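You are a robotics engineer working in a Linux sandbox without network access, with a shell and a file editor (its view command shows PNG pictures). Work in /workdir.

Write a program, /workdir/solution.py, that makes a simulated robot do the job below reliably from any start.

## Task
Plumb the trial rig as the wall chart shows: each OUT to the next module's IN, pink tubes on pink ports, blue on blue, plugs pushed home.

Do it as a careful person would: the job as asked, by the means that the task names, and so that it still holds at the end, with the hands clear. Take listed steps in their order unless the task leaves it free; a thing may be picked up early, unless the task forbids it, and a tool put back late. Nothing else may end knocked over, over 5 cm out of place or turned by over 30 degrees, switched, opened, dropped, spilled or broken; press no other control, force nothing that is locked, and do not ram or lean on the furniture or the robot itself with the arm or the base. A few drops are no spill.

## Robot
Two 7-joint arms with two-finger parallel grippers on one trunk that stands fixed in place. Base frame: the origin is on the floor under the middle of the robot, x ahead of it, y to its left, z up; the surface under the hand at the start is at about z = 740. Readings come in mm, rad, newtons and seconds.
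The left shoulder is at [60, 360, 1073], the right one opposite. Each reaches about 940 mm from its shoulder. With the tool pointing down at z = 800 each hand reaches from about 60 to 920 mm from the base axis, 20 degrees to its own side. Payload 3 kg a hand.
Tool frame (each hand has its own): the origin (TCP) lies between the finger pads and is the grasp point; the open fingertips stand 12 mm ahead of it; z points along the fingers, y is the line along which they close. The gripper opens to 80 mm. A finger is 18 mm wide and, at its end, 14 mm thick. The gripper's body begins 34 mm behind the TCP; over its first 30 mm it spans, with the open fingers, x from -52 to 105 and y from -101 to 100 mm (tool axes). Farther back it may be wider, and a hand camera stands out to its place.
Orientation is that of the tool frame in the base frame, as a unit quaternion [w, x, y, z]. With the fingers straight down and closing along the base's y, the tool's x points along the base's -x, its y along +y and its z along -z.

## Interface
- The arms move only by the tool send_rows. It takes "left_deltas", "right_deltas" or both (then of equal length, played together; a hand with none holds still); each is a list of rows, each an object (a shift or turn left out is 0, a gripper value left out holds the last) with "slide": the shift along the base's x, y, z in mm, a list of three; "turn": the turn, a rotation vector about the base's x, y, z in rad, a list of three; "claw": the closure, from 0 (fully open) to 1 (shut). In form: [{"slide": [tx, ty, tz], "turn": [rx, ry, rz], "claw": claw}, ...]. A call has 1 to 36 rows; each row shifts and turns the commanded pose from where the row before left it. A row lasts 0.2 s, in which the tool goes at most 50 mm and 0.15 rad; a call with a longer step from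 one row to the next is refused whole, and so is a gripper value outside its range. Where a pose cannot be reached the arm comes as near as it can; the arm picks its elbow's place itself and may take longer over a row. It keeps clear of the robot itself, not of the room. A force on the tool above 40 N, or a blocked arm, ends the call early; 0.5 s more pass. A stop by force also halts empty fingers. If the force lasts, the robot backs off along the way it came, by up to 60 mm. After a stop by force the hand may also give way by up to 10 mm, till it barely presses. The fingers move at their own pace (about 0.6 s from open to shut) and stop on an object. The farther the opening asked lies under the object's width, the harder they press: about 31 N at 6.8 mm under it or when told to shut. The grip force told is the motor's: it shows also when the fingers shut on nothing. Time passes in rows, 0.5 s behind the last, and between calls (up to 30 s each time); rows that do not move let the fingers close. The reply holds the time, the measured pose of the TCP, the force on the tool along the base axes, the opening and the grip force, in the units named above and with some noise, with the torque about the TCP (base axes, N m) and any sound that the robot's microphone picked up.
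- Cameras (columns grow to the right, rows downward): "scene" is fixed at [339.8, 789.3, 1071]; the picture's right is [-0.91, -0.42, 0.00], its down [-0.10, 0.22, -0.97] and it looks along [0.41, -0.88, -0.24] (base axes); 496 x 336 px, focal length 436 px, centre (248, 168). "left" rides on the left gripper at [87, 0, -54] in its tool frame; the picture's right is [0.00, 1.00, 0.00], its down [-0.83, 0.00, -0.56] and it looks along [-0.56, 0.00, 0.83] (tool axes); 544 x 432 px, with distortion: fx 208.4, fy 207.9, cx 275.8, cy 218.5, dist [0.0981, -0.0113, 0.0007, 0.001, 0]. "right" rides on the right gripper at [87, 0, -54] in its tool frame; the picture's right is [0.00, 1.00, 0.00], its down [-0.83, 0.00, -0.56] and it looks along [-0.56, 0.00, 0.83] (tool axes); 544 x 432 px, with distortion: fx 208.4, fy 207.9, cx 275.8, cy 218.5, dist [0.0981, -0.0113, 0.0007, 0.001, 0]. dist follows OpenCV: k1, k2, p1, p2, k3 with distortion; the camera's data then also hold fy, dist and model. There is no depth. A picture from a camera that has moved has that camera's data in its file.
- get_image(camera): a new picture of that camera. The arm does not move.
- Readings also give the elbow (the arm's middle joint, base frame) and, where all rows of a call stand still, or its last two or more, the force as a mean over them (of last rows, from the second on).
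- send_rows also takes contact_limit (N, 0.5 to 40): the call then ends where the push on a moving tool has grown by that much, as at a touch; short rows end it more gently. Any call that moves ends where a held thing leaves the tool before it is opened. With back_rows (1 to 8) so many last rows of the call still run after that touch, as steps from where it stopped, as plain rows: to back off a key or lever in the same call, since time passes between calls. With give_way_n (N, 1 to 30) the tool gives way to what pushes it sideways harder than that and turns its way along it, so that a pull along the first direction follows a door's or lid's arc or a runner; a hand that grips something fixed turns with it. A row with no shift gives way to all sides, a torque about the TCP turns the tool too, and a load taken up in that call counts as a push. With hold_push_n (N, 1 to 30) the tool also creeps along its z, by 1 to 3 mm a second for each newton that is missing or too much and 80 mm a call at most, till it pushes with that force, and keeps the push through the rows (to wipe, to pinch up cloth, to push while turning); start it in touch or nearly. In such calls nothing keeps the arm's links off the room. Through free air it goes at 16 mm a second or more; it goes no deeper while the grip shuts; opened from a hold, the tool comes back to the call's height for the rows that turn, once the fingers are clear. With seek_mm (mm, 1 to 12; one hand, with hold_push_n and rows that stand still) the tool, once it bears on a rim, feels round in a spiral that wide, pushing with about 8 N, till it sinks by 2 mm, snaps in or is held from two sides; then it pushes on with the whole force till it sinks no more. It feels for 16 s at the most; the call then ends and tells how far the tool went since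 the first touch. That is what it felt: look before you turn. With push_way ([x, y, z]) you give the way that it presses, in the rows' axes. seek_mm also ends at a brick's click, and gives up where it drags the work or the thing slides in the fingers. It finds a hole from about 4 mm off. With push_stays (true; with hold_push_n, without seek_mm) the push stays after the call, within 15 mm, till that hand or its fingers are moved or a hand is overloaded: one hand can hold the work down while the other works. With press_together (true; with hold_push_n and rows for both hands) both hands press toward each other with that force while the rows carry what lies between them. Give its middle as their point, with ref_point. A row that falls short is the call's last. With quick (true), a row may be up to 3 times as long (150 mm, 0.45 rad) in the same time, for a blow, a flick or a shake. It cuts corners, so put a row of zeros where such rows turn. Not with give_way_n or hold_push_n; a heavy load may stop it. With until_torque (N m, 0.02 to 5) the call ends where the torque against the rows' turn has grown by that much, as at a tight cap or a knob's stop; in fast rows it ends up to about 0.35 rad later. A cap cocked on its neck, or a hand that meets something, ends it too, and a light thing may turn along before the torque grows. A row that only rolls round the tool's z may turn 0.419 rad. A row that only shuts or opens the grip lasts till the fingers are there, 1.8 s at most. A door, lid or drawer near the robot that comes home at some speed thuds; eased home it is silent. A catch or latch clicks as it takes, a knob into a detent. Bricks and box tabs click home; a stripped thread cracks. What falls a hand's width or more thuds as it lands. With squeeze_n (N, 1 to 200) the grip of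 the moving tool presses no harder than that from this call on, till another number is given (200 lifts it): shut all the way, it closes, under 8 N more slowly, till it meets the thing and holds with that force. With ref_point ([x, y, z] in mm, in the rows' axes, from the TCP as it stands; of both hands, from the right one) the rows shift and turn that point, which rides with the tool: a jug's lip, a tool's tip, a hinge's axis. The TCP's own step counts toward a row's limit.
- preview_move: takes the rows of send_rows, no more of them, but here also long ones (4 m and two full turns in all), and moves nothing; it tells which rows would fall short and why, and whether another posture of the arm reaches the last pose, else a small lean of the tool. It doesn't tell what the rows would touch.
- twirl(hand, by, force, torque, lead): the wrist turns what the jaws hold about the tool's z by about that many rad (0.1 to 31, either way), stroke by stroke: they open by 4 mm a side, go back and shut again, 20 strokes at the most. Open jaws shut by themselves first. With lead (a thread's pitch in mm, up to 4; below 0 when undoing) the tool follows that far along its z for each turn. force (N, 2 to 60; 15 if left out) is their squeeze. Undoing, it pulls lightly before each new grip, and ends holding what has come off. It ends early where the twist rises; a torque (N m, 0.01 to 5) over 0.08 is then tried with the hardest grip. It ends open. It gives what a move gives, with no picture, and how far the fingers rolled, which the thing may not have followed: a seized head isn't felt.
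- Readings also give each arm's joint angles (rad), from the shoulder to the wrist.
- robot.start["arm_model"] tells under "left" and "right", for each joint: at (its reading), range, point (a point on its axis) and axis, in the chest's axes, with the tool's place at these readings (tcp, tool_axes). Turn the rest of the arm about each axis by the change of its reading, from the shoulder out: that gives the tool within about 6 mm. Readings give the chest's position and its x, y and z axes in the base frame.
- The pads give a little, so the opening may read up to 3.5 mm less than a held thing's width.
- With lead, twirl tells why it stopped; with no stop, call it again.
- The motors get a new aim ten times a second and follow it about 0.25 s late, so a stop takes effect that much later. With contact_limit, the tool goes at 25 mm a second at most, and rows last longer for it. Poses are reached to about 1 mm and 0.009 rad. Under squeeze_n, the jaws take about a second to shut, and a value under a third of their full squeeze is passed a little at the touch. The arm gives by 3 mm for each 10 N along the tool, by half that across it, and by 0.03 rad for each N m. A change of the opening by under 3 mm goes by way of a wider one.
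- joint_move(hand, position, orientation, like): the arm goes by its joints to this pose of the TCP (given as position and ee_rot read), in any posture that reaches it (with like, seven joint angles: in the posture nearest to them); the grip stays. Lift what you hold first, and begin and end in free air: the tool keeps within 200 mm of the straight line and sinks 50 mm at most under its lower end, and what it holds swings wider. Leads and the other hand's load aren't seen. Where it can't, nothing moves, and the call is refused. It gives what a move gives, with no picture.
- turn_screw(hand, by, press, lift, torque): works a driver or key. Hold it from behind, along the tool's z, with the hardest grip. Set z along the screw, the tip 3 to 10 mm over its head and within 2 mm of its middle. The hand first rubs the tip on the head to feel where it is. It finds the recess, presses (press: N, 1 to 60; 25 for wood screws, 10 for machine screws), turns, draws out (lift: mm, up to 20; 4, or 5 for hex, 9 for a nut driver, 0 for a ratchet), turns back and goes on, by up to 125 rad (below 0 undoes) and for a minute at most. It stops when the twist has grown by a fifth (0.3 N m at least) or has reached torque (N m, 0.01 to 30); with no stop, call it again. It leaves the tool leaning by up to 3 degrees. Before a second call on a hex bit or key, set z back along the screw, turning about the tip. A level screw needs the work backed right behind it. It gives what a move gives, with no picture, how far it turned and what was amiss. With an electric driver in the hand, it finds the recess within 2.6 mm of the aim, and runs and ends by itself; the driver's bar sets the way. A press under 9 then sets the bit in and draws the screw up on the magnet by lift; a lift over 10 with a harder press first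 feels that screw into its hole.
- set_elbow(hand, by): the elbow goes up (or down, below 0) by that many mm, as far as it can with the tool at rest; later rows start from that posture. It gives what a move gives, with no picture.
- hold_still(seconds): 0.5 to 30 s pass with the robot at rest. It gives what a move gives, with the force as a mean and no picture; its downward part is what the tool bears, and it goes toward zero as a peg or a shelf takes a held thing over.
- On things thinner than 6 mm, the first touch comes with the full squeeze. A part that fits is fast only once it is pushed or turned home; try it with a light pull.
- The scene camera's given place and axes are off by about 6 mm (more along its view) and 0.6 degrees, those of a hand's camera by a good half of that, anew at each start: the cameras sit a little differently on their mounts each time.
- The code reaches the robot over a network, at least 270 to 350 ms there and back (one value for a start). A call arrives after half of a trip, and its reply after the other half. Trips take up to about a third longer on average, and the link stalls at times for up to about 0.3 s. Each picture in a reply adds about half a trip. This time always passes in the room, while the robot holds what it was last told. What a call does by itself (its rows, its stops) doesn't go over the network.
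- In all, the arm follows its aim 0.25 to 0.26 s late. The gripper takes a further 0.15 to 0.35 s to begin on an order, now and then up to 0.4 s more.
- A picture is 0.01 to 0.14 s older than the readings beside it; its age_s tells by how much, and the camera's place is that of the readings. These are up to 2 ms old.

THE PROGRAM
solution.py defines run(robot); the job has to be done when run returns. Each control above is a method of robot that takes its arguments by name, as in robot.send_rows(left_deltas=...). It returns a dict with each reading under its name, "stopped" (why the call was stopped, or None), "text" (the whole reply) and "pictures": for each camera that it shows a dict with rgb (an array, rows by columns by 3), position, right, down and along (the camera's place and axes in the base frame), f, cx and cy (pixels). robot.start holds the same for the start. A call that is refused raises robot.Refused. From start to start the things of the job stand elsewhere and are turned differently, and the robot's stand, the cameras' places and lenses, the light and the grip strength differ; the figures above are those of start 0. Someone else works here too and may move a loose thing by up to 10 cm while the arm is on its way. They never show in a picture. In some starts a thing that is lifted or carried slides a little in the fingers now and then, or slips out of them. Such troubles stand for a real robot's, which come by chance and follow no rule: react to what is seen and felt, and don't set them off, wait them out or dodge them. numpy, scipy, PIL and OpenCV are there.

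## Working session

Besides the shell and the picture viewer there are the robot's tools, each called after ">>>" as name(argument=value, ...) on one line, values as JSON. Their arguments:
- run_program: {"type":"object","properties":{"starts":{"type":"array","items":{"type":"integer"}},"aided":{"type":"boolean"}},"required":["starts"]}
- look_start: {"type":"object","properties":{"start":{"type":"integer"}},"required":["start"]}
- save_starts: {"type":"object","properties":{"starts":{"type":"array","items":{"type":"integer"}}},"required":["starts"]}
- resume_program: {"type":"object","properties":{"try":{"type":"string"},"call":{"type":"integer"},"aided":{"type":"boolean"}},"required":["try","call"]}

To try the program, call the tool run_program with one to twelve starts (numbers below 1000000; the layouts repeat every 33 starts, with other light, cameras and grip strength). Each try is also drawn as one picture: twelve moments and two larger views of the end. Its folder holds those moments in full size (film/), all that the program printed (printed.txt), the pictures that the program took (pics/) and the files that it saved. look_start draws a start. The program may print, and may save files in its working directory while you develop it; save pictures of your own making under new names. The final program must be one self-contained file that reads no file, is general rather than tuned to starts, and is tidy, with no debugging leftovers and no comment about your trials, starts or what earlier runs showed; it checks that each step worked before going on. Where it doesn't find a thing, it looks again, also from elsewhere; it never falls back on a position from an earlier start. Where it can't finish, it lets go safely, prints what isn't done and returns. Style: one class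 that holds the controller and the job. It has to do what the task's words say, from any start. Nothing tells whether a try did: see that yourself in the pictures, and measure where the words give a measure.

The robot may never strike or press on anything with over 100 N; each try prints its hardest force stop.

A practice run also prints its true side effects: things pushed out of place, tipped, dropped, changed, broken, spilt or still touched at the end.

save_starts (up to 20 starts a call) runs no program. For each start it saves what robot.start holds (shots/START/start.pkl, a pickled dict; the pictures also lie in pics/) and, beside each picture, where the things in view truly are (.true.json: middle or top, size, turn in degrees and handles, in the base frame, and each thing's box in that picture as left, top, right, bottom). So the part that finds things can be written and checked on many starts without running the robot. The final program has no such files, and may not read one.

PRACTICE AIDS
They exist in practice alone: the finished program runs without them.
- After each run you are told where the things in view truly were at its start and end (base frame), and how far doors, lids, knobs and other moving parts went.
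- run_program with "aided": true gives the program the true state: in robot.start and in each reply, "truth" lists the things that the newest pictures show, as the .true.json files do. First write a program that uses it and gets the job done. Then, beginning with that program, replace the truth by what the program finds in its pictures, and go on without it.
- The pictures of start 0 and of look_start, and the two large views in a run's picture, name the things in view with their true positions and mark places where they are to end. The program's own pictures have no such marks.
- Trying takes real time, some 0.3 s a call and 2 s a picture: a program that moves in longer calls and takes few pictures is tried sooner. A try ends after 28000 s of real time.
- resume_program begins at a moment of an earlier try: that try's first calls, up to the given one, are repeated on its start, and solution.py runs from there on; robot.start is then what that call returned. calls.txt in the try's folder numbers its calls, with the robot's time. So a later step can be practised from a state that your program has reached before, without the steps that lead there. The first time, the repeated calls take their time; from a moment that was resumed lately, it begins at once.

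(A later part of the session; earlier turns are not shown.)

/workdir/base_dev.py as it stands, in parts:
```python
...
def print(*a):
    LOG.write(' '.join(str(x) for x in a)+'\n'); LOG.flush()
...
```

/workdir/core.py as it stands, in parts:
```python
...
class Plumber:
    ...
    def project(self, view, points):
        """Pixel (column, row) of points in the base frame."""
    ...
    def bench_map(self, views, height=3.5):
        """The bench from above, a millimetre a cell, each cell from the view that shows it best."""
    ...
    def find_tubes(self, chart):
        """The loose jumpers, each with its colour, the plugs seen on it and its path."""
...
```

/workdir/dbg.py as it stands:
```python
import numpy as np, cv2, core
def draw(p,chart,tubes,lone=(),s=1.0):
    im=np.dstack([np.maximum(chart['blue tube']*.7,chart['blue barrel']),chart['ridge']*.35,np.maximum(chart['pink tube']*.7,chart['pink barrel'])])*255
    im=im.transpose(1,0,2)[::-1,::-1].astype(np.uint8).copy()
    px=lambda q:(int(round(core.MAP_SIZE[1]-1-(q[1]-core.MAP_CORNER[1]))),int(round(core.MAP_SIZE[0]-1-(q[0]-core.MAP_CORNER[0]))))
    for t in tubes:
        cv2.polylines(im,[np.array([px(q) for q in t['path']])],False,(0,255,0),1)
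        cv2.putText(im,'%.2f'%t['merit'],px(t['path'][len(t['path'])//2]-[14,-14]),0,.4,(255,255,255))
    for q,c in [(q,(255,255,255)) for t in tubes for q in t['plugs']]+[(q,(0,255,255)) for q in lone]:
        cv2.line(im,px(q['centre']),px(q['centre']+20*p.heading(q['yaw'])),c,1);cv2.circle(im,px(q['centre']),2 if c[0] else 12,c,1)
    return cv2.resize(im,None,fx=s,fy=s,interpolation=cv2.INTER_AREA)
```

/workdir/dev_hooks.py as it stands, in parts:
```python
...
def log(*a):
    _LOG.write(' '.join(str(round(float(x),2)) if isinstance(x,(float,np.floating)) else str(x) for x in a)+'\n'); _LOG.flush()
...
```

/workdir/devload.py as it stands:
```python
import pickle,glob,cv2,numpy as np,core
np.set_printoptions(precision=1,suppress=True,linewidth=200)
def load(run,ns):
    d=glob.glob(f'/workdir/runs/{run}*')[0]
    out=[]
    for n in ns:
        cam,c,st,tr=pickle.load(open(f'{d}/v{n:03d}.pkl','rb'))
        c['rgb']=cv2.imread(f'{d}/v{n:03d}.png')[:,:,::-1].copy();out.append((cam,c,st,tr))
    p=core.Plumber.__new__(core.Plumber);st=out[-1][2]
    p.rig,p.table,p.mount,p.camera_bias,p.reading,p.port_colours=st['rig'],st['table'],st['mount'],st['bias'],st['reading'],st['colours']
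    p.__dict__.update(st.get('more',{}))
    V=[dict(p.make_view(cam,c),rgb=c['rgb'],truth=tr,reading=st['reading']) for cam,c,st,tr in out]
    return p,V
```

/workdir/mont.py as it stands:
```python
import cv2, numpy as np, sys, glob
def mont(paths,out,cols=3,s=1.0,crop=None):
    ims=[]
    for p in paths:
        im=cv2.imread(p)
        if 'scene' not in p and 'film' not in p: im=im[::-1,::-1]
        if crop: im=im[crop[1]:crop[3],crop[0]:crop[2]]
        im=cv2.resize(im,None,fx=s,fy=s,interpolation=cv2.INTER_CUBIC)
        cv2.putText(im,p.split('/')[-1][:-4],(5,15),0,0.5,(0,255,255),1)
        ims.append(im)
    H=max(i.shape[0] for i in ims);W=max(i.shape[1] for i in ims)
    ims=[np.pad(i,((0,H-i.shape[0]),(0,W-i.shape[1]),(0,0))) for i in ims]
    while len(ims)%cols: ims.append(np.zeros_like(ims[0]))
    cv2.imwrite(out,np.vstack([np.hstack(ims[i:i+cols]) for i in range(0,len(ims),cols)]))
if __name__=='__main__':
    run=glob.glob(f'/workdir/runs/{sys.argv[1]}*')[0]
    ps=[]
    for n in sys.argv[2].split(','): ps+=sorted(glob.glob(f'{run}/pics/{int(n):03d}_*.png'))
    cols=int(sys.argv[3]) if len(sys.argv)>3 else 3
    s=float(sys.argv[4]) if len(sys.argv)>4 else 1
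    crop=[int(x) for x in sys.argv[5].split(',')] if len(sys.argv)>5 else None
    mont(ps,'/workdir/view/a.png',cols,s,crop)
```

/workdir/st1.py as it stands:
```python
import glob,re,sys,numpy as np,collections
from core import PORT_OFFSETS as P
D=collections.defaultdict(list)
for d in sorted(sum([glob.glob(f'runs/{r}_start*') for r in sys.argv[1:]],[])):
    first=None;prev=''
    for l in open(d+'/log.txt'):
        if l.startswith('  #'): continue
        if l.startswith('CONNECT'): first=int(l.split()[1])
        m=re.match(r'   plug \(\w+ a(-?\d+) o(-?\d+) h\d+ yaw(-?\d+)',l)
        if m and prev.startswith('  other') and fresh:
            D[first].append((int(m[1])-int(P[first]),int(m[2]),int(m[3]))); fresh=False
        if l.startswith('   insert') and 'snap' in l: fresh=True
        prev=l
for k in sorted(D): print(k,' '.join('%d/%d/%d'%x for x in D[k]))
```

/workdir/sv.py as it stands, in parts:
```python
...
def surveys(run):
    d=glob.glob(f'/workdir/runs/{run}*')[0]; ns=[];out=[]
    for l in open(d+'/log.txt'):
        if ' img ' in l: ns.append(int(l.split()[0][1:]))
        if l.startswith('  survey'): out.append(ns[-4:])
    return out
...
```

View /workdir/view/a.png

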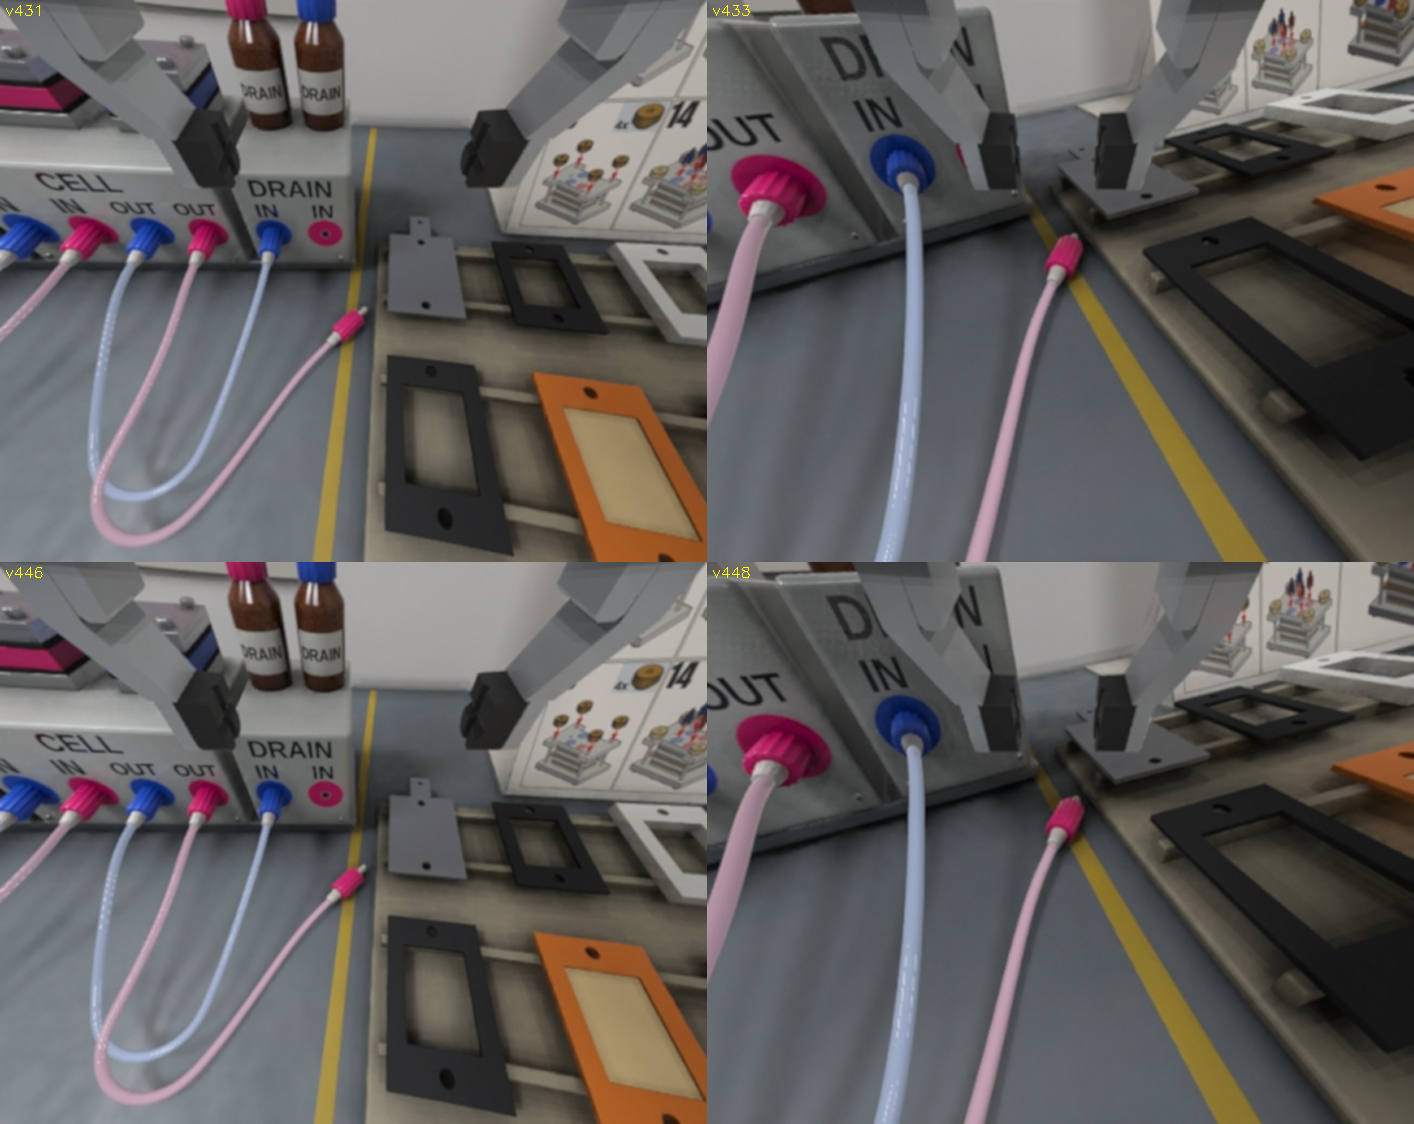

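```bash
cd /workdir && f(){ awk "/CONNECT $2/{f=1} f" runs/020_start$1/log.txt | grep -v '^  #.* t[0-9]' | grep -v 'img left' | grep -v ends | head -$3 | cut -c1-150; }; f 14 8 70 | grep -E 'other|TROUBLE|insert|park|survey' ; echo; f 21 8 30 | grep -E 'other|TROUBLE|insert'; echo;  f 27 8 22 | grep -E 'other|TROUBLE|insert|touch|img'; python3 st1.py 020 | cut -c1-260; f 14 8 30 | grep -B1 other
```

```text
  survey [('p', 2, 259, 399), ('b', 2, -150, 362), ('p', 2, 76, 375)]
   insert 8 [ 8.7 -0.  -0.5] heard: snap
  other ['(pink a390 o71 h6 yaw-54 p0 m0.96)']
TROUBLE 8 11 the jumper's other plug lies badly
  other ['(pink a390 o71 h6 yaw-55 p-0 m0.96)']
TROUBLE 8 11 the jumper's other plug lies badly
   insert 8 [ 8.8  0.3 -0.5] heard: snap
  other ['(pink a395 o78 h6 yaw-58 p-0 m0.96)']
TROUBLE 8 11 the jumper's other plug lies badly
  other ['(pink a395 o78 h6 yaw-58 p-0 m0.96)']
TROUBLE 8 11 the jumper's other plug lies badly
  survey [('p', 2, 259, 398), ('b', 2, -151, 362), ('p', 2, 389, 188)]
  park 0.05 [ 616.8 -171.2  752.5] -> [400.   0.] -1.0
  survey [('p', 2, 259, 399), ('b', 2, -150, 362), ('p', 2, 169, 384)]
   insert 8 [ 8.9  0.3 -0.8] heard: snap
  other ['(pink a395 o81 h6 yaw-60 p-0 m0.96)']
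TROUBLE 8 11 the jumper's other plug lies badly
  other ['(pink a395 o81 h6 yaw-60 p-0 m0.96)']
TROUBLE 8 11 the jumper's other plug lies badly
   insert 8 [ 8.9  0.4 -0.5] heard: snap
  other ['(pink a397 o86 h6 yaw-63 p-0 m0.96)']
TROUBLE 8 11 the jumper's other plug lies badly

   insert 8 [ 9.7  0.1 -0.1] heard: snap
  other ['(pink a397 o70 h6 yaw-57 p0 m0.96)']
TROUBLE 8 11 the jumper's other plug lies badly
  other ['(pink a398 o70 h6 yaw-57 p0 m0.95)']
TROUBLE 8 11 the jumper's other plug lies badly
   insert 8 [ 8.4 -0.   0.3] heard: snap
  other ['(pink a405 o71 h6 yaw-58 p0 m0.96)']

  #343 img right
  #346 img right
   touch [-0.2  0.5 -0.2] False
   insert 8 [ 8.9 -0.2 -0.6] heard: snap
  #368 img right
  other ['(pink a402 o81 h6 yaw-60 p0 m0.95)']
  #370 img right
   touch [0.7 1.1 2.1] True
TROUBLE 8 11 the fingers came down on something
  #377 img right
  #380 img right
  #383 img right
  other ['(pink a406 o81 h6 yaw-61 p0 m0.96)']
  #385 img right
0 110/81/-62 106/57/-55 105/78/-57 113/102/-71 109/87/-62 104/73/-54 108/88/-62 91/40/-48 107/85/-61 107/82/-60 105/77/-56 109/91/-64
1 106/77/-57 107/83/-60 107/75/-57 112/91/-65 109/84/-61 107/75/-56 107/78/-58 109/88/-63 108/73/-55 107/78/-58 109/84/-61 108/82/-60
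4 107/85/-61 111/92/-64 104/75/-56 94/99/-57 106/83/-60 105/79/-58 106/75/-60 104/78/-58 107/81/-59 105/76/-57 106/81/-59 102/61/-54
5 108/80/-59 107/75/-56 108/79/-58 107/81/-59 109/85/-61 109/84/-61 108/79/-58 107/78/-58 108/78/-58 107/77/-58 108/79/-58 108/78/-58
8 109/71/-58 108/75/-54 104/77/-53 106/81/-57 107/80/-56 108/79/-56 107/82/-57 104/65/-53 107/79/-57 107/79/-55 109/85/-60
9 108/86/-62 107/86/-61 109/87/-61 101/53/-50 112/66/-60 105/76/-56 106/81/-59 103/76/-57 108/86/-62 107/82/-61 109/91/-64 108/84/-61
12 103/71/-54 101/65/-51 106/82/-58 99/63/-49 104/74/-56 104/75/-55 104/77/-57 103/74/-56 104/73/-55 102/68/-52 106/77/-58
13 94/49/-42 94/51/-43 94/50/-45 93/46/-43 96/50/-46 92/44/-41 96/42/-45 94/48/-45 96/39/-42 93/46/-44 95/45/-43 94/47/-44 96/45/-46 96/42/-45 95/53/-43 88/52/-37 98/58/-46 100/61/-48 96/57/-45 96/55/-45 93/46/-44 90/41/-40 95/47/-45 90/41/-40 95/38/-41 96/46/
  #629 img right
  other ['(pink a390 o71 h6 yaw-54 p0 m0.96)']
TROUBLE 8 11 the jumper's other plug lies badly
--
  #637 img right
  other ['(pink a390 o71 h6 yaw-55 p-0 m0.96)']
TROUBLE 8 11 the jumper's other plug lies badly
--
  #661 img right
  other ['(pink a395 o78 h6 yaw-58 p-0 m0.96)']
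TROUBLE 8 11 the jumper's other plug lies badly
--
  #669 img right
  other ['(pink a395 o78 h6 yaw-58 p-0 m0.96)']
```

```bash
cd /workdir && n=$(awk "/CONNECT 8/{f=1} f" runs/020_start28/log.txt | grep -B1 other | head -1 | grep -oE '[0-9]+' | head -1); python3 - <<EOF
from mont import mont
mont(['runs/020_start14/v629.png','runs/020_start14/v661.png','runs/020_start27/v368.png','runs/020_start28/v$n.png'],'view/a.png',2,1.2,None)
EOF
```

```text
(no output)
```

View /workdir/view/a.png

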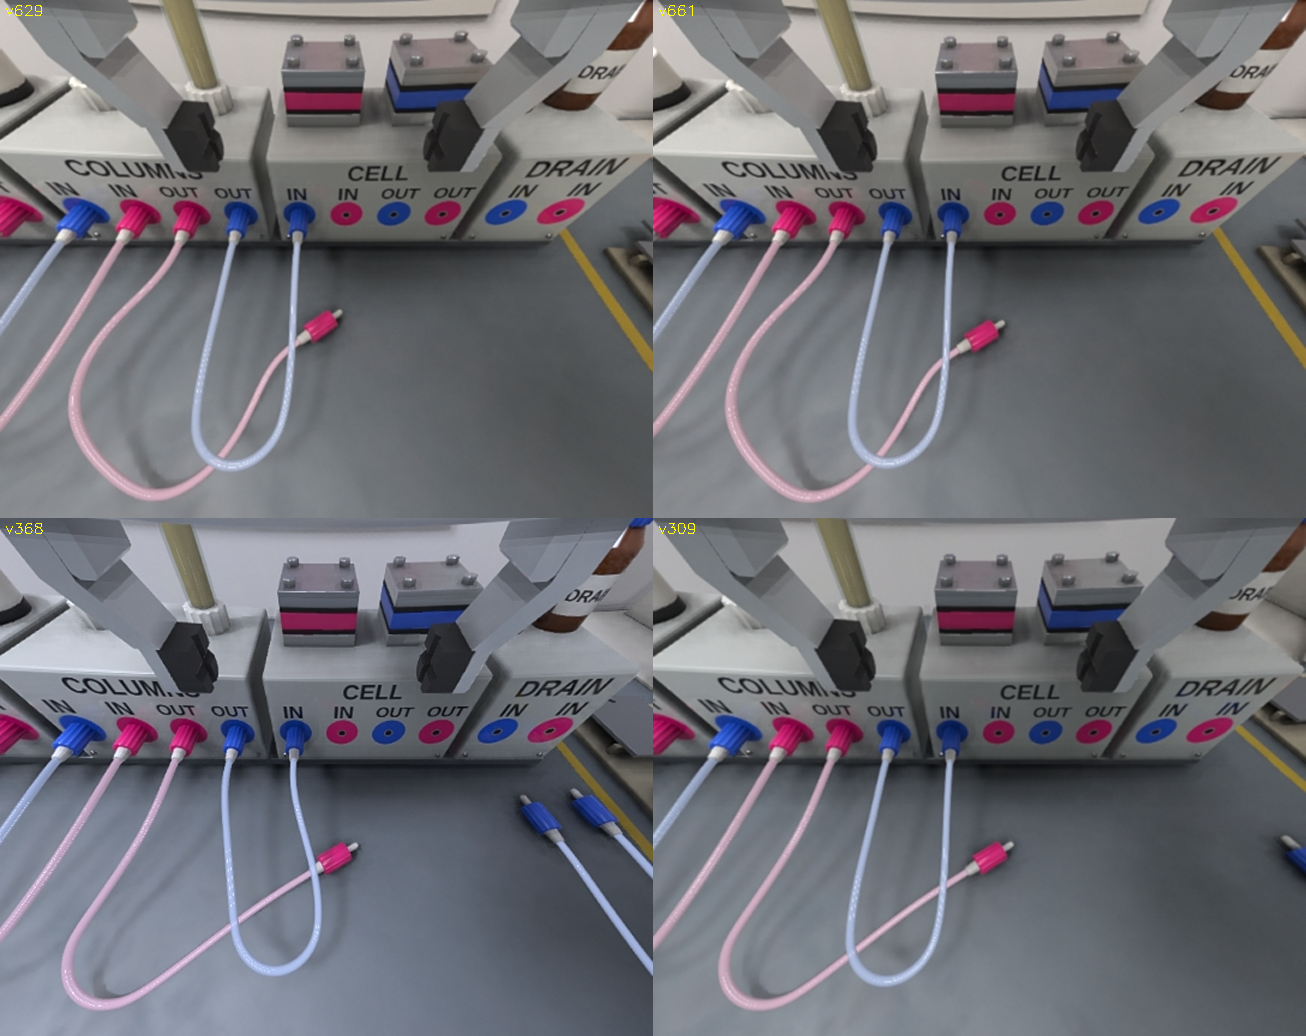

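```bash
cd /workdir && grep -E 'CONNECT|survey|park|TROUBLE' runs/020_start29/log.txt | head -44 | cut -c1-190 | tail -22; echo; grep -E 'CONNECT|survey|park|TROUBLE' runs/020_start31/log.txt | head -40 | cut -c1-190; cat sv.py
```

```text
CONNECT 9 10
  survey [('b', 2, 504, 128), ('b', 2, 184, 379), ('p', 2, 83, 378)]
  survey [('b', 2, 504, 128), ('p', 2, 83, 379), ('b', 2, 184, 379), ('p', 2, 263, 384)]
  park 0.05 [ 650.2 -351.3  752.7] -> [ 400. -190.] 1.0
  survey [('b', 2, 361, 379), ('p', 2, 83, 378), ('b', 2, 184, 379)]
  survey [('b', 2, 184, 379), ('p', 2, 83, 378), ('b', 2, 361, 379)]
CONNECT 8 11
  survey [('p', 2, 82, 378), ('b', 2, 361, 380)]
  survey [('p', 2, 83, 378), ('b', 2, 361, 380), ('p', 2, 263, 383)]
CONNECT 12 14
  survey [('b', 2, 361, 379)]
  survey [('b', 2, 361, 380)]
  survey [('b', 2, 361, 379)]
CONNECT 13 15
  survey []
  survey []
  survey [('p', 2, 263, 383)]
  park 0.81 [404.  -85.5 752.7] -> [400.   0.] 1.0
  survey [('p', 2, 202, 384)]
  park 0.1 [404.5 -22.9 752.7] -> [400.  40.] -1.0
  survey [('p', 2, 107, 383)]
  park 0.02 [405.4  68.  752.7] -> [400. -50.] -1.0

CONNECT 0 2
  survey [('b', 2, 532, 124), ('p', 2, 448, 127), ('b', 2, 392, 223), ('b', 2, 205, 170), ('p', 2, 129, 153), ('p', 2, 306, 155), ('p', 2, -60, 91), ('b', 2, 106, 253)]
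  park 0.07 [644.5  67.6 752.7] -> [400.   0.] 1.0
  survey [('p', 2, 448, 127), ('b', 2, 532, 124), ('b', 2, 392, 223), ('p', 2, 233, 389), ('p', 2, 306, 154), ('b', 2, 205, 170), ('p', 2, -60, 91), ('b', 2, 124, 240)]
  park 0.23 [716.4 293.7 752.7] -> [400. 180.] -1.0
  survey [('b', 2, 532, 125), ('p', 2, 448, 127), ('b', 2, 391, 223), ('p', 2, 233, 390), ('p', 2, 307, 154), ('b', 2, 205, 170), ('b', 2, 124, 240), ('p', 2, 53, 399)]
  park 0.41 [561.   77.2 752.7] -> [400. 270.] 1.0
  survey [('p', 2, 448, 127), ('b', 2, 532, 125), ('b', 2, 392, 223), ('p', 2, 306, 154), ('p', 2, 234, 389), ('b', 2, 205, 170), ('b', 2, -36, 407), ('p', 2, 53, 399)]
CONNECT 1 3
  survey [('b', 2, 533, 125), ('p', 2, 448, 128), ('b', 2, 392, 223), ('p', 2, 234, 389), ('p', 2, 307, 154), ('b', 2, 205, 170), ('b', 2, -37, 408)]
  park 0.18 [614.1 -10.2 752.7] -> [400.  90.] 1.0
  survey [('b', 2, 533, 124), ('p', 2, 448, 128), ('b', 2, 391, 223), ('p', 2, 233, 389), ('p', 2, 307, 155), ('b', 2, 141, 395), ('b', 2, -37, 408)]
CONNECT 4 6
  survey [('p', 2, 448, 127), ('b', 2, 392, 223), ('b', 2, 532, 124), ('p', 2, 233, 389), ('p', 2, 306, 154), ('b', 2, 141, 395)]
  park 0.03 [ 626.9 -111.6  752.7] -> [400. 190.] 1.0
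  survey [('p', 2, 448, 128), ('b', 2, 532, 124), ('b', 2, 392, 222), ('p', 2, 233, 389), ('b', 2, 141, 395), ('p', 2, 44, 399)]
CONNECT 5 7
  survey [('b', 2, 532, 124), ('p', 2, 448, 127), ('b', 2, 392, 223), ('p', 2, 234, 389), ('p', 2, 44, 399)]
CONNECT 9 10
  survey [('b', 2, 532, 124), ('b', 2, 391, 223), ('p', 2, 233, 390), ('p', 2, 448, 127)]
  park 0.24 [ 644.1 -210.2  752.7] -> [400.  90.] -1.0
  survey [('b', 2, 533, 124), ('p', 2, 230, 388), ('p', 2, 141, 395)]
  survey [('p', 2, 229, 389), ('p', 2, 141, 395), ('b', 2, 532, 124)]
  survey [('p', 2, 230, 388), ('b', 2, 533, 124), ('p', 2, 141, 394)]
CONNECT 8 11
  survey [('p', 2, 229, 388), ('p', 2, 141, 395)]
  survey [('p', 2, 230, 388), ('p', 2, 141, 395)]
  survey [('p', 2, 229, 388), ('p', 2, 141, 395)]
CONNECT 12 14
  survey [('p', 2, 230, 389)]
  survey [('p', 2, 230, 389)]
  survey [('p', 2, 230, 389)]
TROUBLE 12 14 no blue jumper can be taken
  survey [('p', 2, 230, 389)]
  survey [('p', 2, 230, 389)]
  survey [('p', 2, 230, 388)]
TROUBLE 12 14 no blue jumper can be taken
  survey [('p', 2, 230, 389)]
  survey [('p', 2, 229, 389)]
  survey [('p', 2, 230, 389)]
import sys,re
from devload import *
import dbg
def surveys(run):
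    d=glob.glob(f'/workdir/runs/{run}*')[0]; ns=[];out=[]
    for l in open(d+'/log.txt'):
        if ' img ' in l: ns.append(int(l.split()[0][1:]))
        if l.startswith('  survey'): out.append(ns[-4:])
    return out
if __name__=='__main__':
    S=surveys(sys.argv[1]);ims=[]
    for k in map(int,sys.argv[2].split(',')):
        p,V=load(sys.argv[1],S[k]);ch=p.bench_map(V);T=p.find_tubes(ch)
        P=p.find_plugs(ch)
        print(k,S[k],[(q['colour'][0],q['centre'][:2].round().tolist(),round(q['match'],2)) for q in P])
        ims.append(dbg.draw(p,ch,T,[q for q in P if not any(np.allclose(q['centre'],e['centre']) for t in T for e in t['plugs'])])[120:,70:970])
    if len(ims)%2: ims.append(0*ims[0])
    cv2.imwrite('view/a.png',np.vstack([np.hstack(ims[i:i+2]) for i in range(0,len(ims),2)]))
```

```bash
cd /workdir && python3 sv.py 020_start31 11,12,13,15
```

```text
11 [311, 312, 314, 315] [('p', [469.0, 24.0], np.float64(0.96)), ('p', [469.0, 70.0], np.float64(0.94)), ('p', [469.0, -11.0], np.float64(0.95)), ('p', [469.0, 109.0], np.float64(0.92)), ('b', [714.0, -329.0], np.float64(0.97)), ('b', [700.0, -365.0], np.float64(0.97)), ('b', [376.0, 121.0], np.float64(0.94)), ('b', [384.0, 148.0], np.float64(0.95))]
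12 [319, 320, 322, 323] [('p', [469.0, 24.0], np.float64(0.92)), ('p', [469.0, 70.0], np.float64(0.89)), ('p', [469.0, 109.0], np.float64(0.9)), ('p', [469.0, -11.0], np.float64(0.93)), ('b', [715.0, -329.0], np.float64(0.9)), ('b', [700.0, -365.0], np.float64(0.89)), ('b', [384.0, 148.0], np.float64(0.94)), ('b', [375.0, 121.0], np.float64(0.91))]
13 [360, 361, 363, 364] [('p', [469.0, 24.0], np.float64(0.93)), ('p', [469.0, 70.0], np.float64(0.91)), ('p', [469.0, 109.0], np.float64(0.9)), ('p', [469.0, -11.0], np.float64(0.93)), ('b', [384.0, 148.0], np.float64(0.94)), ('b', [375.0, 122.0], np.float64(0.92))]
15 [376, 377, 379, 380] [('p', [469.0, -12.0], np.float64(0.96)), ('p', [469.0, 24.0], np.float64(0.96)), ('p', [469.0, 70.0], np.float64(0.94)), ('p', [469.0, 109.0], np.float64(0.91)), ('b', [375.0, 121.0], np.float64(0.93)), ('b', [384.0, 148.0], np.float64(0.95))]
```

View /workdir/view/a.png

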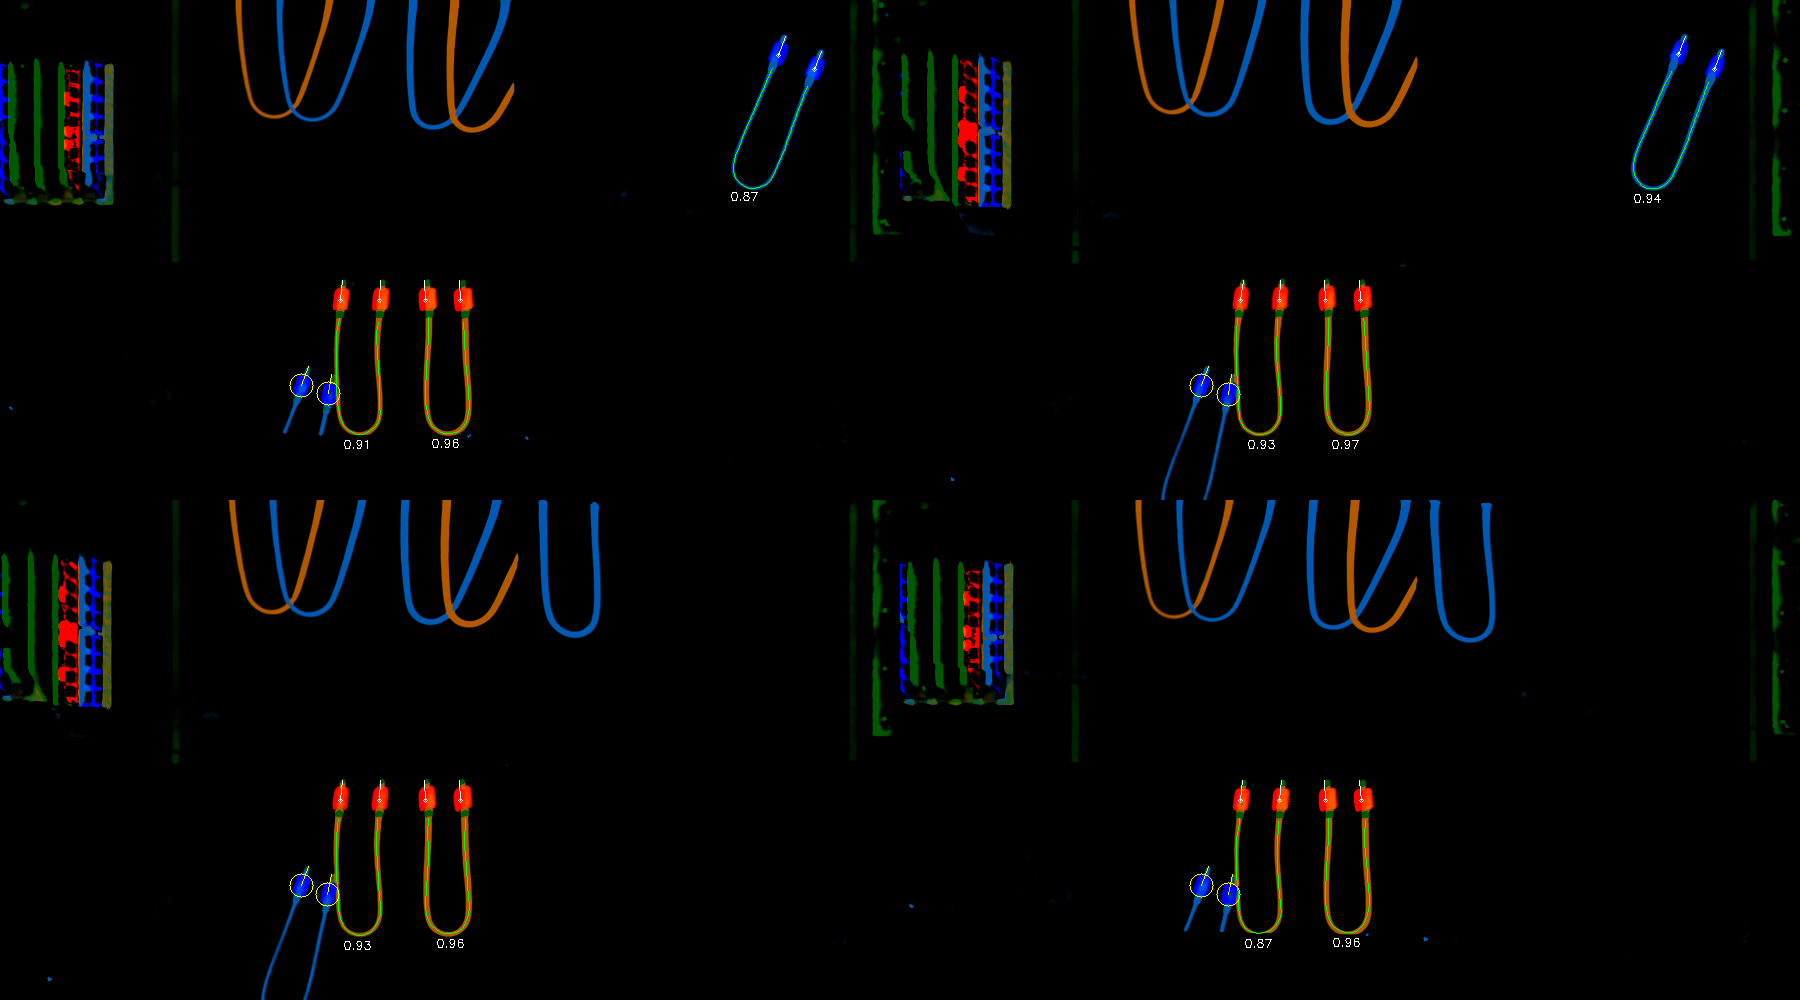

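```bash
cd /workdir && grep -c survey runs/020_start29/log.txt; n=$(awk '/CONNECT 13/{exit} /survey/{n++} END{print n}' runs/020_start29/log.txt); python3 sv.py 020_start29 $n,$((n+2)),$((n+3)),$((n+5)); grep -E 'survey|park' runs/020_start29/log.txt | sed -n '1,14p' | cut -c1-190
```

```text
149
21 [501, 502, 504, 505] [('p', [437.0, -113.0], np.float64(0.9)), ('p', [453.0, -117.0], np.float64(0.91))]
23 [517, 518, 520, 521] [('p', [437.0, -113.0], np.float64(0.94)), ('p', [454.0, -119.0], np.float64(0.88))]
24 [537, 538, 540, 541] [('p', [443.0, -42.0], np.float64(0.95)), ('p', [457.0, -55.0], np.float64(0.81))]
26 [577, 578, 580, 581] [('p', [436.0, -34.0], np.float64(0.94)), ('p', [445.0, -58.0], np.float64(0.93))]
  survey [('b', 2, 504, 129), ('b', 2, 334, 212), ('p', 2, 256, 150), ('b', 2, 174, 124), ('p', 2, 384, 124), ('b', 2, 1, 137), ('p', 2, -98, 213), ('p', 2, 71, 169)]
  park 0.02 [634.6 152.2 752.7] -> [400.   0.] 1.0
  survey [('b', 2, 504, 129), ('p', 2, 255, 151), ('b', 2, 334, 213), ('b', 2, 173, 124), ('p', 2, 383, 123), ('b', 2, 173, 373), ('p', 2, -97, 213), ('p', 2, 70, 170)]
  park 0.15 [659.3 -15.9 752.7] -> [400.  90.] 1.0
  survey [('b', 2, 504, 128), ('b', 2, 335, 212), ('p', 2, 256, 150), ('p', 2, 384, 123), ('b', 2, 82, 372), ('b', 2, 173, 373), ('p', 2, -97, 212), ('p', 2, 71, 169)]
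  park 0.87 [547.1 246.  752.7] -> [400. 190.] 1.0
  survey [('b', 2, 503, 128), ('p', 2, 256, 150), ('b', 2, 334, 214), ('p', 2, -16, 374), ('p', 2, 383, 123), ('b', 2, 82, 373), ('b', 2, 173, 372), ('p', 2, 71, 169)]
  survey [('b', 2, 504, 128), ('b', 2, 334, 213), ('p', 2, 256, 150), ('p', 2, -16, 374), ('p', 2, 383, 123), ('b', 2, 82, 373), ('b', 2, 173, 372)]
  survey [('b', 2, 504, 128), ('p', 2, 255, 151), ('b', 2, 334, 214), ('p', 2, -16, 373), ('p', 2, 383, 123), ('b', 2, 173, 372)]
  park 0.05 [624.5 -58.6 752.7] -> [400.  90.] -1.0
  survey [('b', 2, 504, 128), ('b', 2, 334, 213), ('p', 2, -16, 373), ('p', 2, 383, 123), ('p', 2, 83, 378), ('b', 2, 173, 372)]
  survey [('b', 2, 504, 128), ('b', 2, 334, 213), ('p', 2, -16, 374), ('p', 2, 383, 123), ('p', 2, 83, 378)]
  park 0.14 [ 558.7 -183.7  752.7] -> [400. -10.] 1.0
  survey [('b', 2, 504, 128), ('p', 2, -16, 374), ('p', 2, 383, 124), ('p', 2, 83, 378), ('b', 2, 184, 379)]
```

View /workdir/view/a.png

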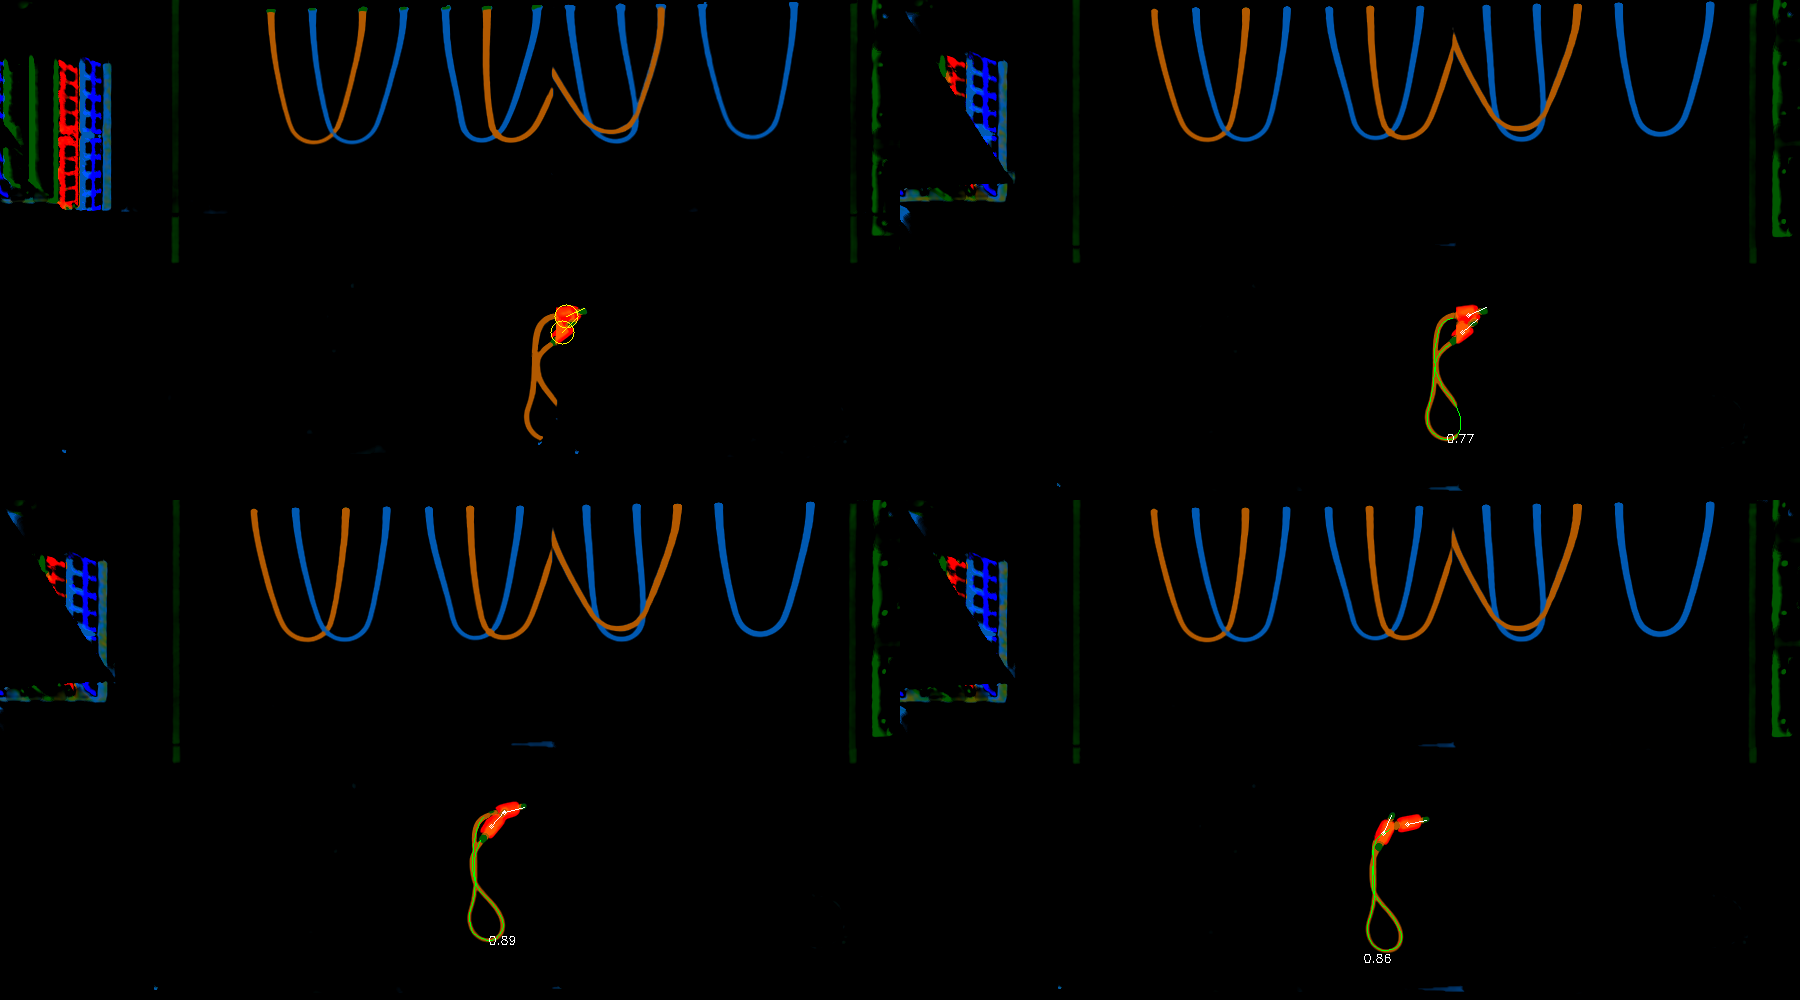

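```bash
cd /workdir && grep -E 'img|survey|park|ridge|gap' runs/020_start29/log.txt | awk '/survey/{n++} n>=14 && n<=16' | cut -c1-150 | head -30; python3 - <<'EOF'
import sv
S=sv.surveys('020_start29'); print(S[0],S[13],S[14],S[23])
from mont import mont
d='runs/020_start29/v%03d.png'
mont([d%S[0][1],d%S[23][3],d%526,d%546],'view/a.png',2,1.3,None)
EOF
```

```text
  survey [('b', 2, 504, 128), ('p', 2, 83, 379), ('b', 2, 184, 379), ('p', 2, 263, 384)]
  park 0.05 [ 650.2 -351.3  752.7] -> [ 400. -190.] 1.0
  #335 img right
   ridge 2.34 -0.5
   gap 2.2
  #346 img left
  #347 img right
  #349 img left
  #350 img right
  survey [('b', 2, 361, 379), ('p', 2, 83, 378), ('b', 2, 184, 379)]
  #354 img left
  #355 img right
  #357 img left
  #358 img right
  survey [('b', 2, 184, 379), ('p', 2, 83, 378), ('b', 2, 361, 379)]
  #363 img right
   plug (blue a165 o297 h6 yaw-2 p-0 m0.88)  tilt/roll [-13.1   0. ] gap 18.5
   gap 11.0
  #372 img right
  #379 img right
  #381 img right
   plug (blue a437 o81 h6 yaw-59 p-0 m0.87)  tilt/roll [-19.6   0. ] gap 22.02
   gap 10.7
  #388 img right
  #395 img left
  #396 img right
  #398 img left
  #399 img right
[17, 18, 20, 21] [326, 327, 329, 330] [346, 347, 349, 350] [517, 518, 520, 521]
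```

View /workdir/view/a.png

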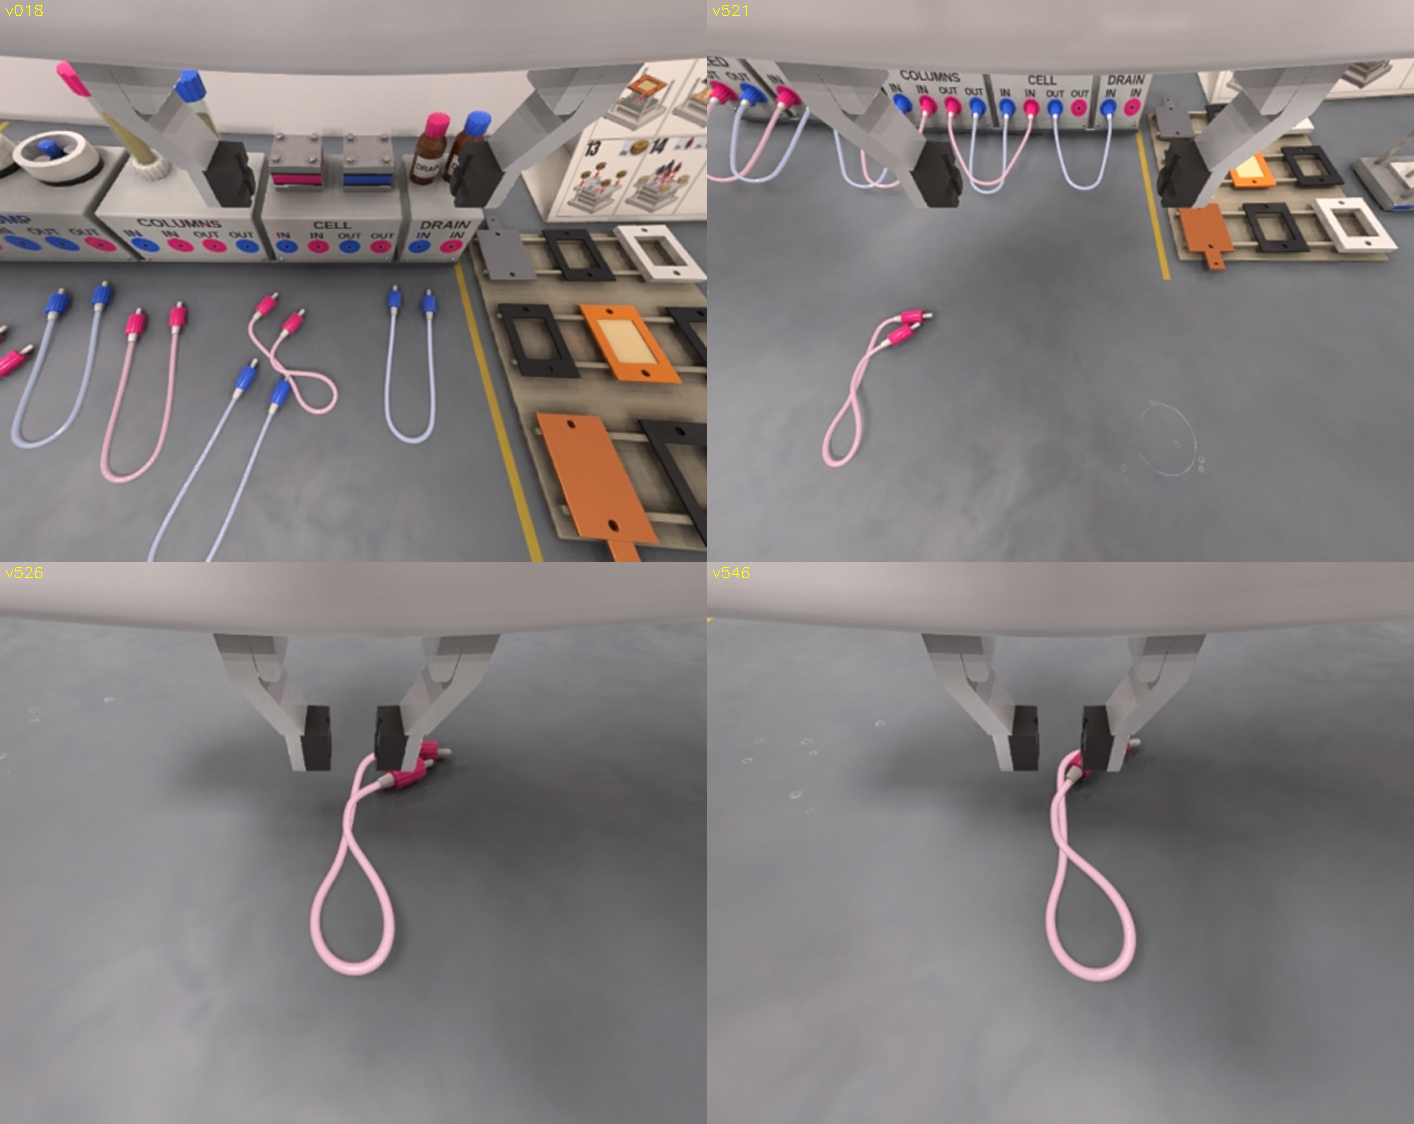

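```bash
cd /workdir && cat dbg.py | head -30; cat > t9.py <<'EOF'
import numpy as np,glob,cv2,sv,pickle
from devload import load
from multiprocessing import Pool
dirs={}
for d in sorted(glob.glob('runs/01[457]_start*')+glob.glob('runs/020_start*')):
    s=int(d.split('start')[1])
    if s<33: dirs[s]=d.split('/')[1]
def one(s):
    import re
    d='runs/'+dirs[s]; ns=[]
    for l in open(d+'/log.txt'):
        if ' img ' in l: ns.append(int(l.split()[0][1:]))
        if l.startswith('  survey'): break
    import devload,glob as g
    devload.glob.glob=lambda p:[d]
    p,V=load(dirs[s],ns[-4:]); ch=p.bench_map(V); T=p.find_tubes(ch); out=[]
    for t in T:
        path=t['path']; hd=np.unwrap(np.arctan2(*np.diff(path[::2],axis=0).T[::-1]))
        wav=np.abs(np.diff(hd)).sum()
        c=path.mean(0); v=min(V[:2],key=lambda v:np.linalg.norm(v['place'][:2]-c))
        y,x=np.meshgrid(c[1]+np.arange(80,-80,-1.),c[0]+np.arange(110,-110,-1.))
        px=p.project(v,np.dstack([x,y,np.full_like(x,p.table+3)])).astype(np.float32)
        im=cv2.remap(np.ascontiguousarray(v['rgb'][:,:,::-1]),px[...,0],px[...,1],cv2.INTER_LINEAR)
        cv2.putText(im,'%d %s %.1f n%d'%(s,t['colour'][0],wav,len(t['plugs'])),(2,12),0,0.45,(0,255,255),1)
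        out.append((wav,im))
    return s,len(T),out
if __name__=='__main__':
    R=Pool(4).map(one,sorted(dirs))
    print([(s,n) for s,n,_ in R if n!=8])
    A=sorted([o for _,_,out in R for o in out],key=lambda o:-o[0])
    print(np.round(np.percentile([a[0] for a in A],[10,50,80,90,95]),1))
    A=[a[1] for a in A[:30]]
    cv2.imwrite('view/a.png',np.vstack([np.hstack(A[i:i+10]) for i in range(0,30,10)]))
EOF
time python3 t9.py
```

```text
import numpy as np, cv2, core
def draw(p,chart,tubes,lone=(),s=1.0):
    im=np.dstack([np.maximum(chart['blue tube']*.7,chart['blue barrel']),chart['ridge']*.35,np.maximum(chart['pink tube']*.7,chart['pink barrel'])])*255
    im=im.transpose(1,0,2)[::-1,::-1].astype(np.uint8).copy()
    px=lambda q:(int(round(core.MAP_SIZE[1]-1-(q[1]-core.MAP_CORNER[1]))),int(round(core.MAP_SIZE[0]-1-(q[0]-core.MAP_CORNER[0]))))
    for t in tubes:
        cv2.polylines(im,[np.array([px(q) for q in t['path']])],False,(0,255,0),1)
        cv2.putText(im,'%.2f'%t['merit'],px(t['path'][len(t['path'])//2]-[14,-14]),0,.4,(255,255,255))
    for q,c in [(q,(255,255,255)) for t in tubes for q in t['plugs']]+[(q,(0,255,255)) for q in lone]:
        cv2.line(im,px(q['centre']),px(q['centre']+20*p.heading(q['yaw'])),c,1);cv2.circle(im,px(q['centre']),2 if c[0] else 12,c,1)
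    return cv2.resize(im,None,fx=s,fy=s,interpolation=cv2.INTER_AREA)
[(18, 7)]
[3.4 3.6 3.8 3.9 4. ]
real	1m55.653s
user	3m41.218s
sys	0m4.408s
```

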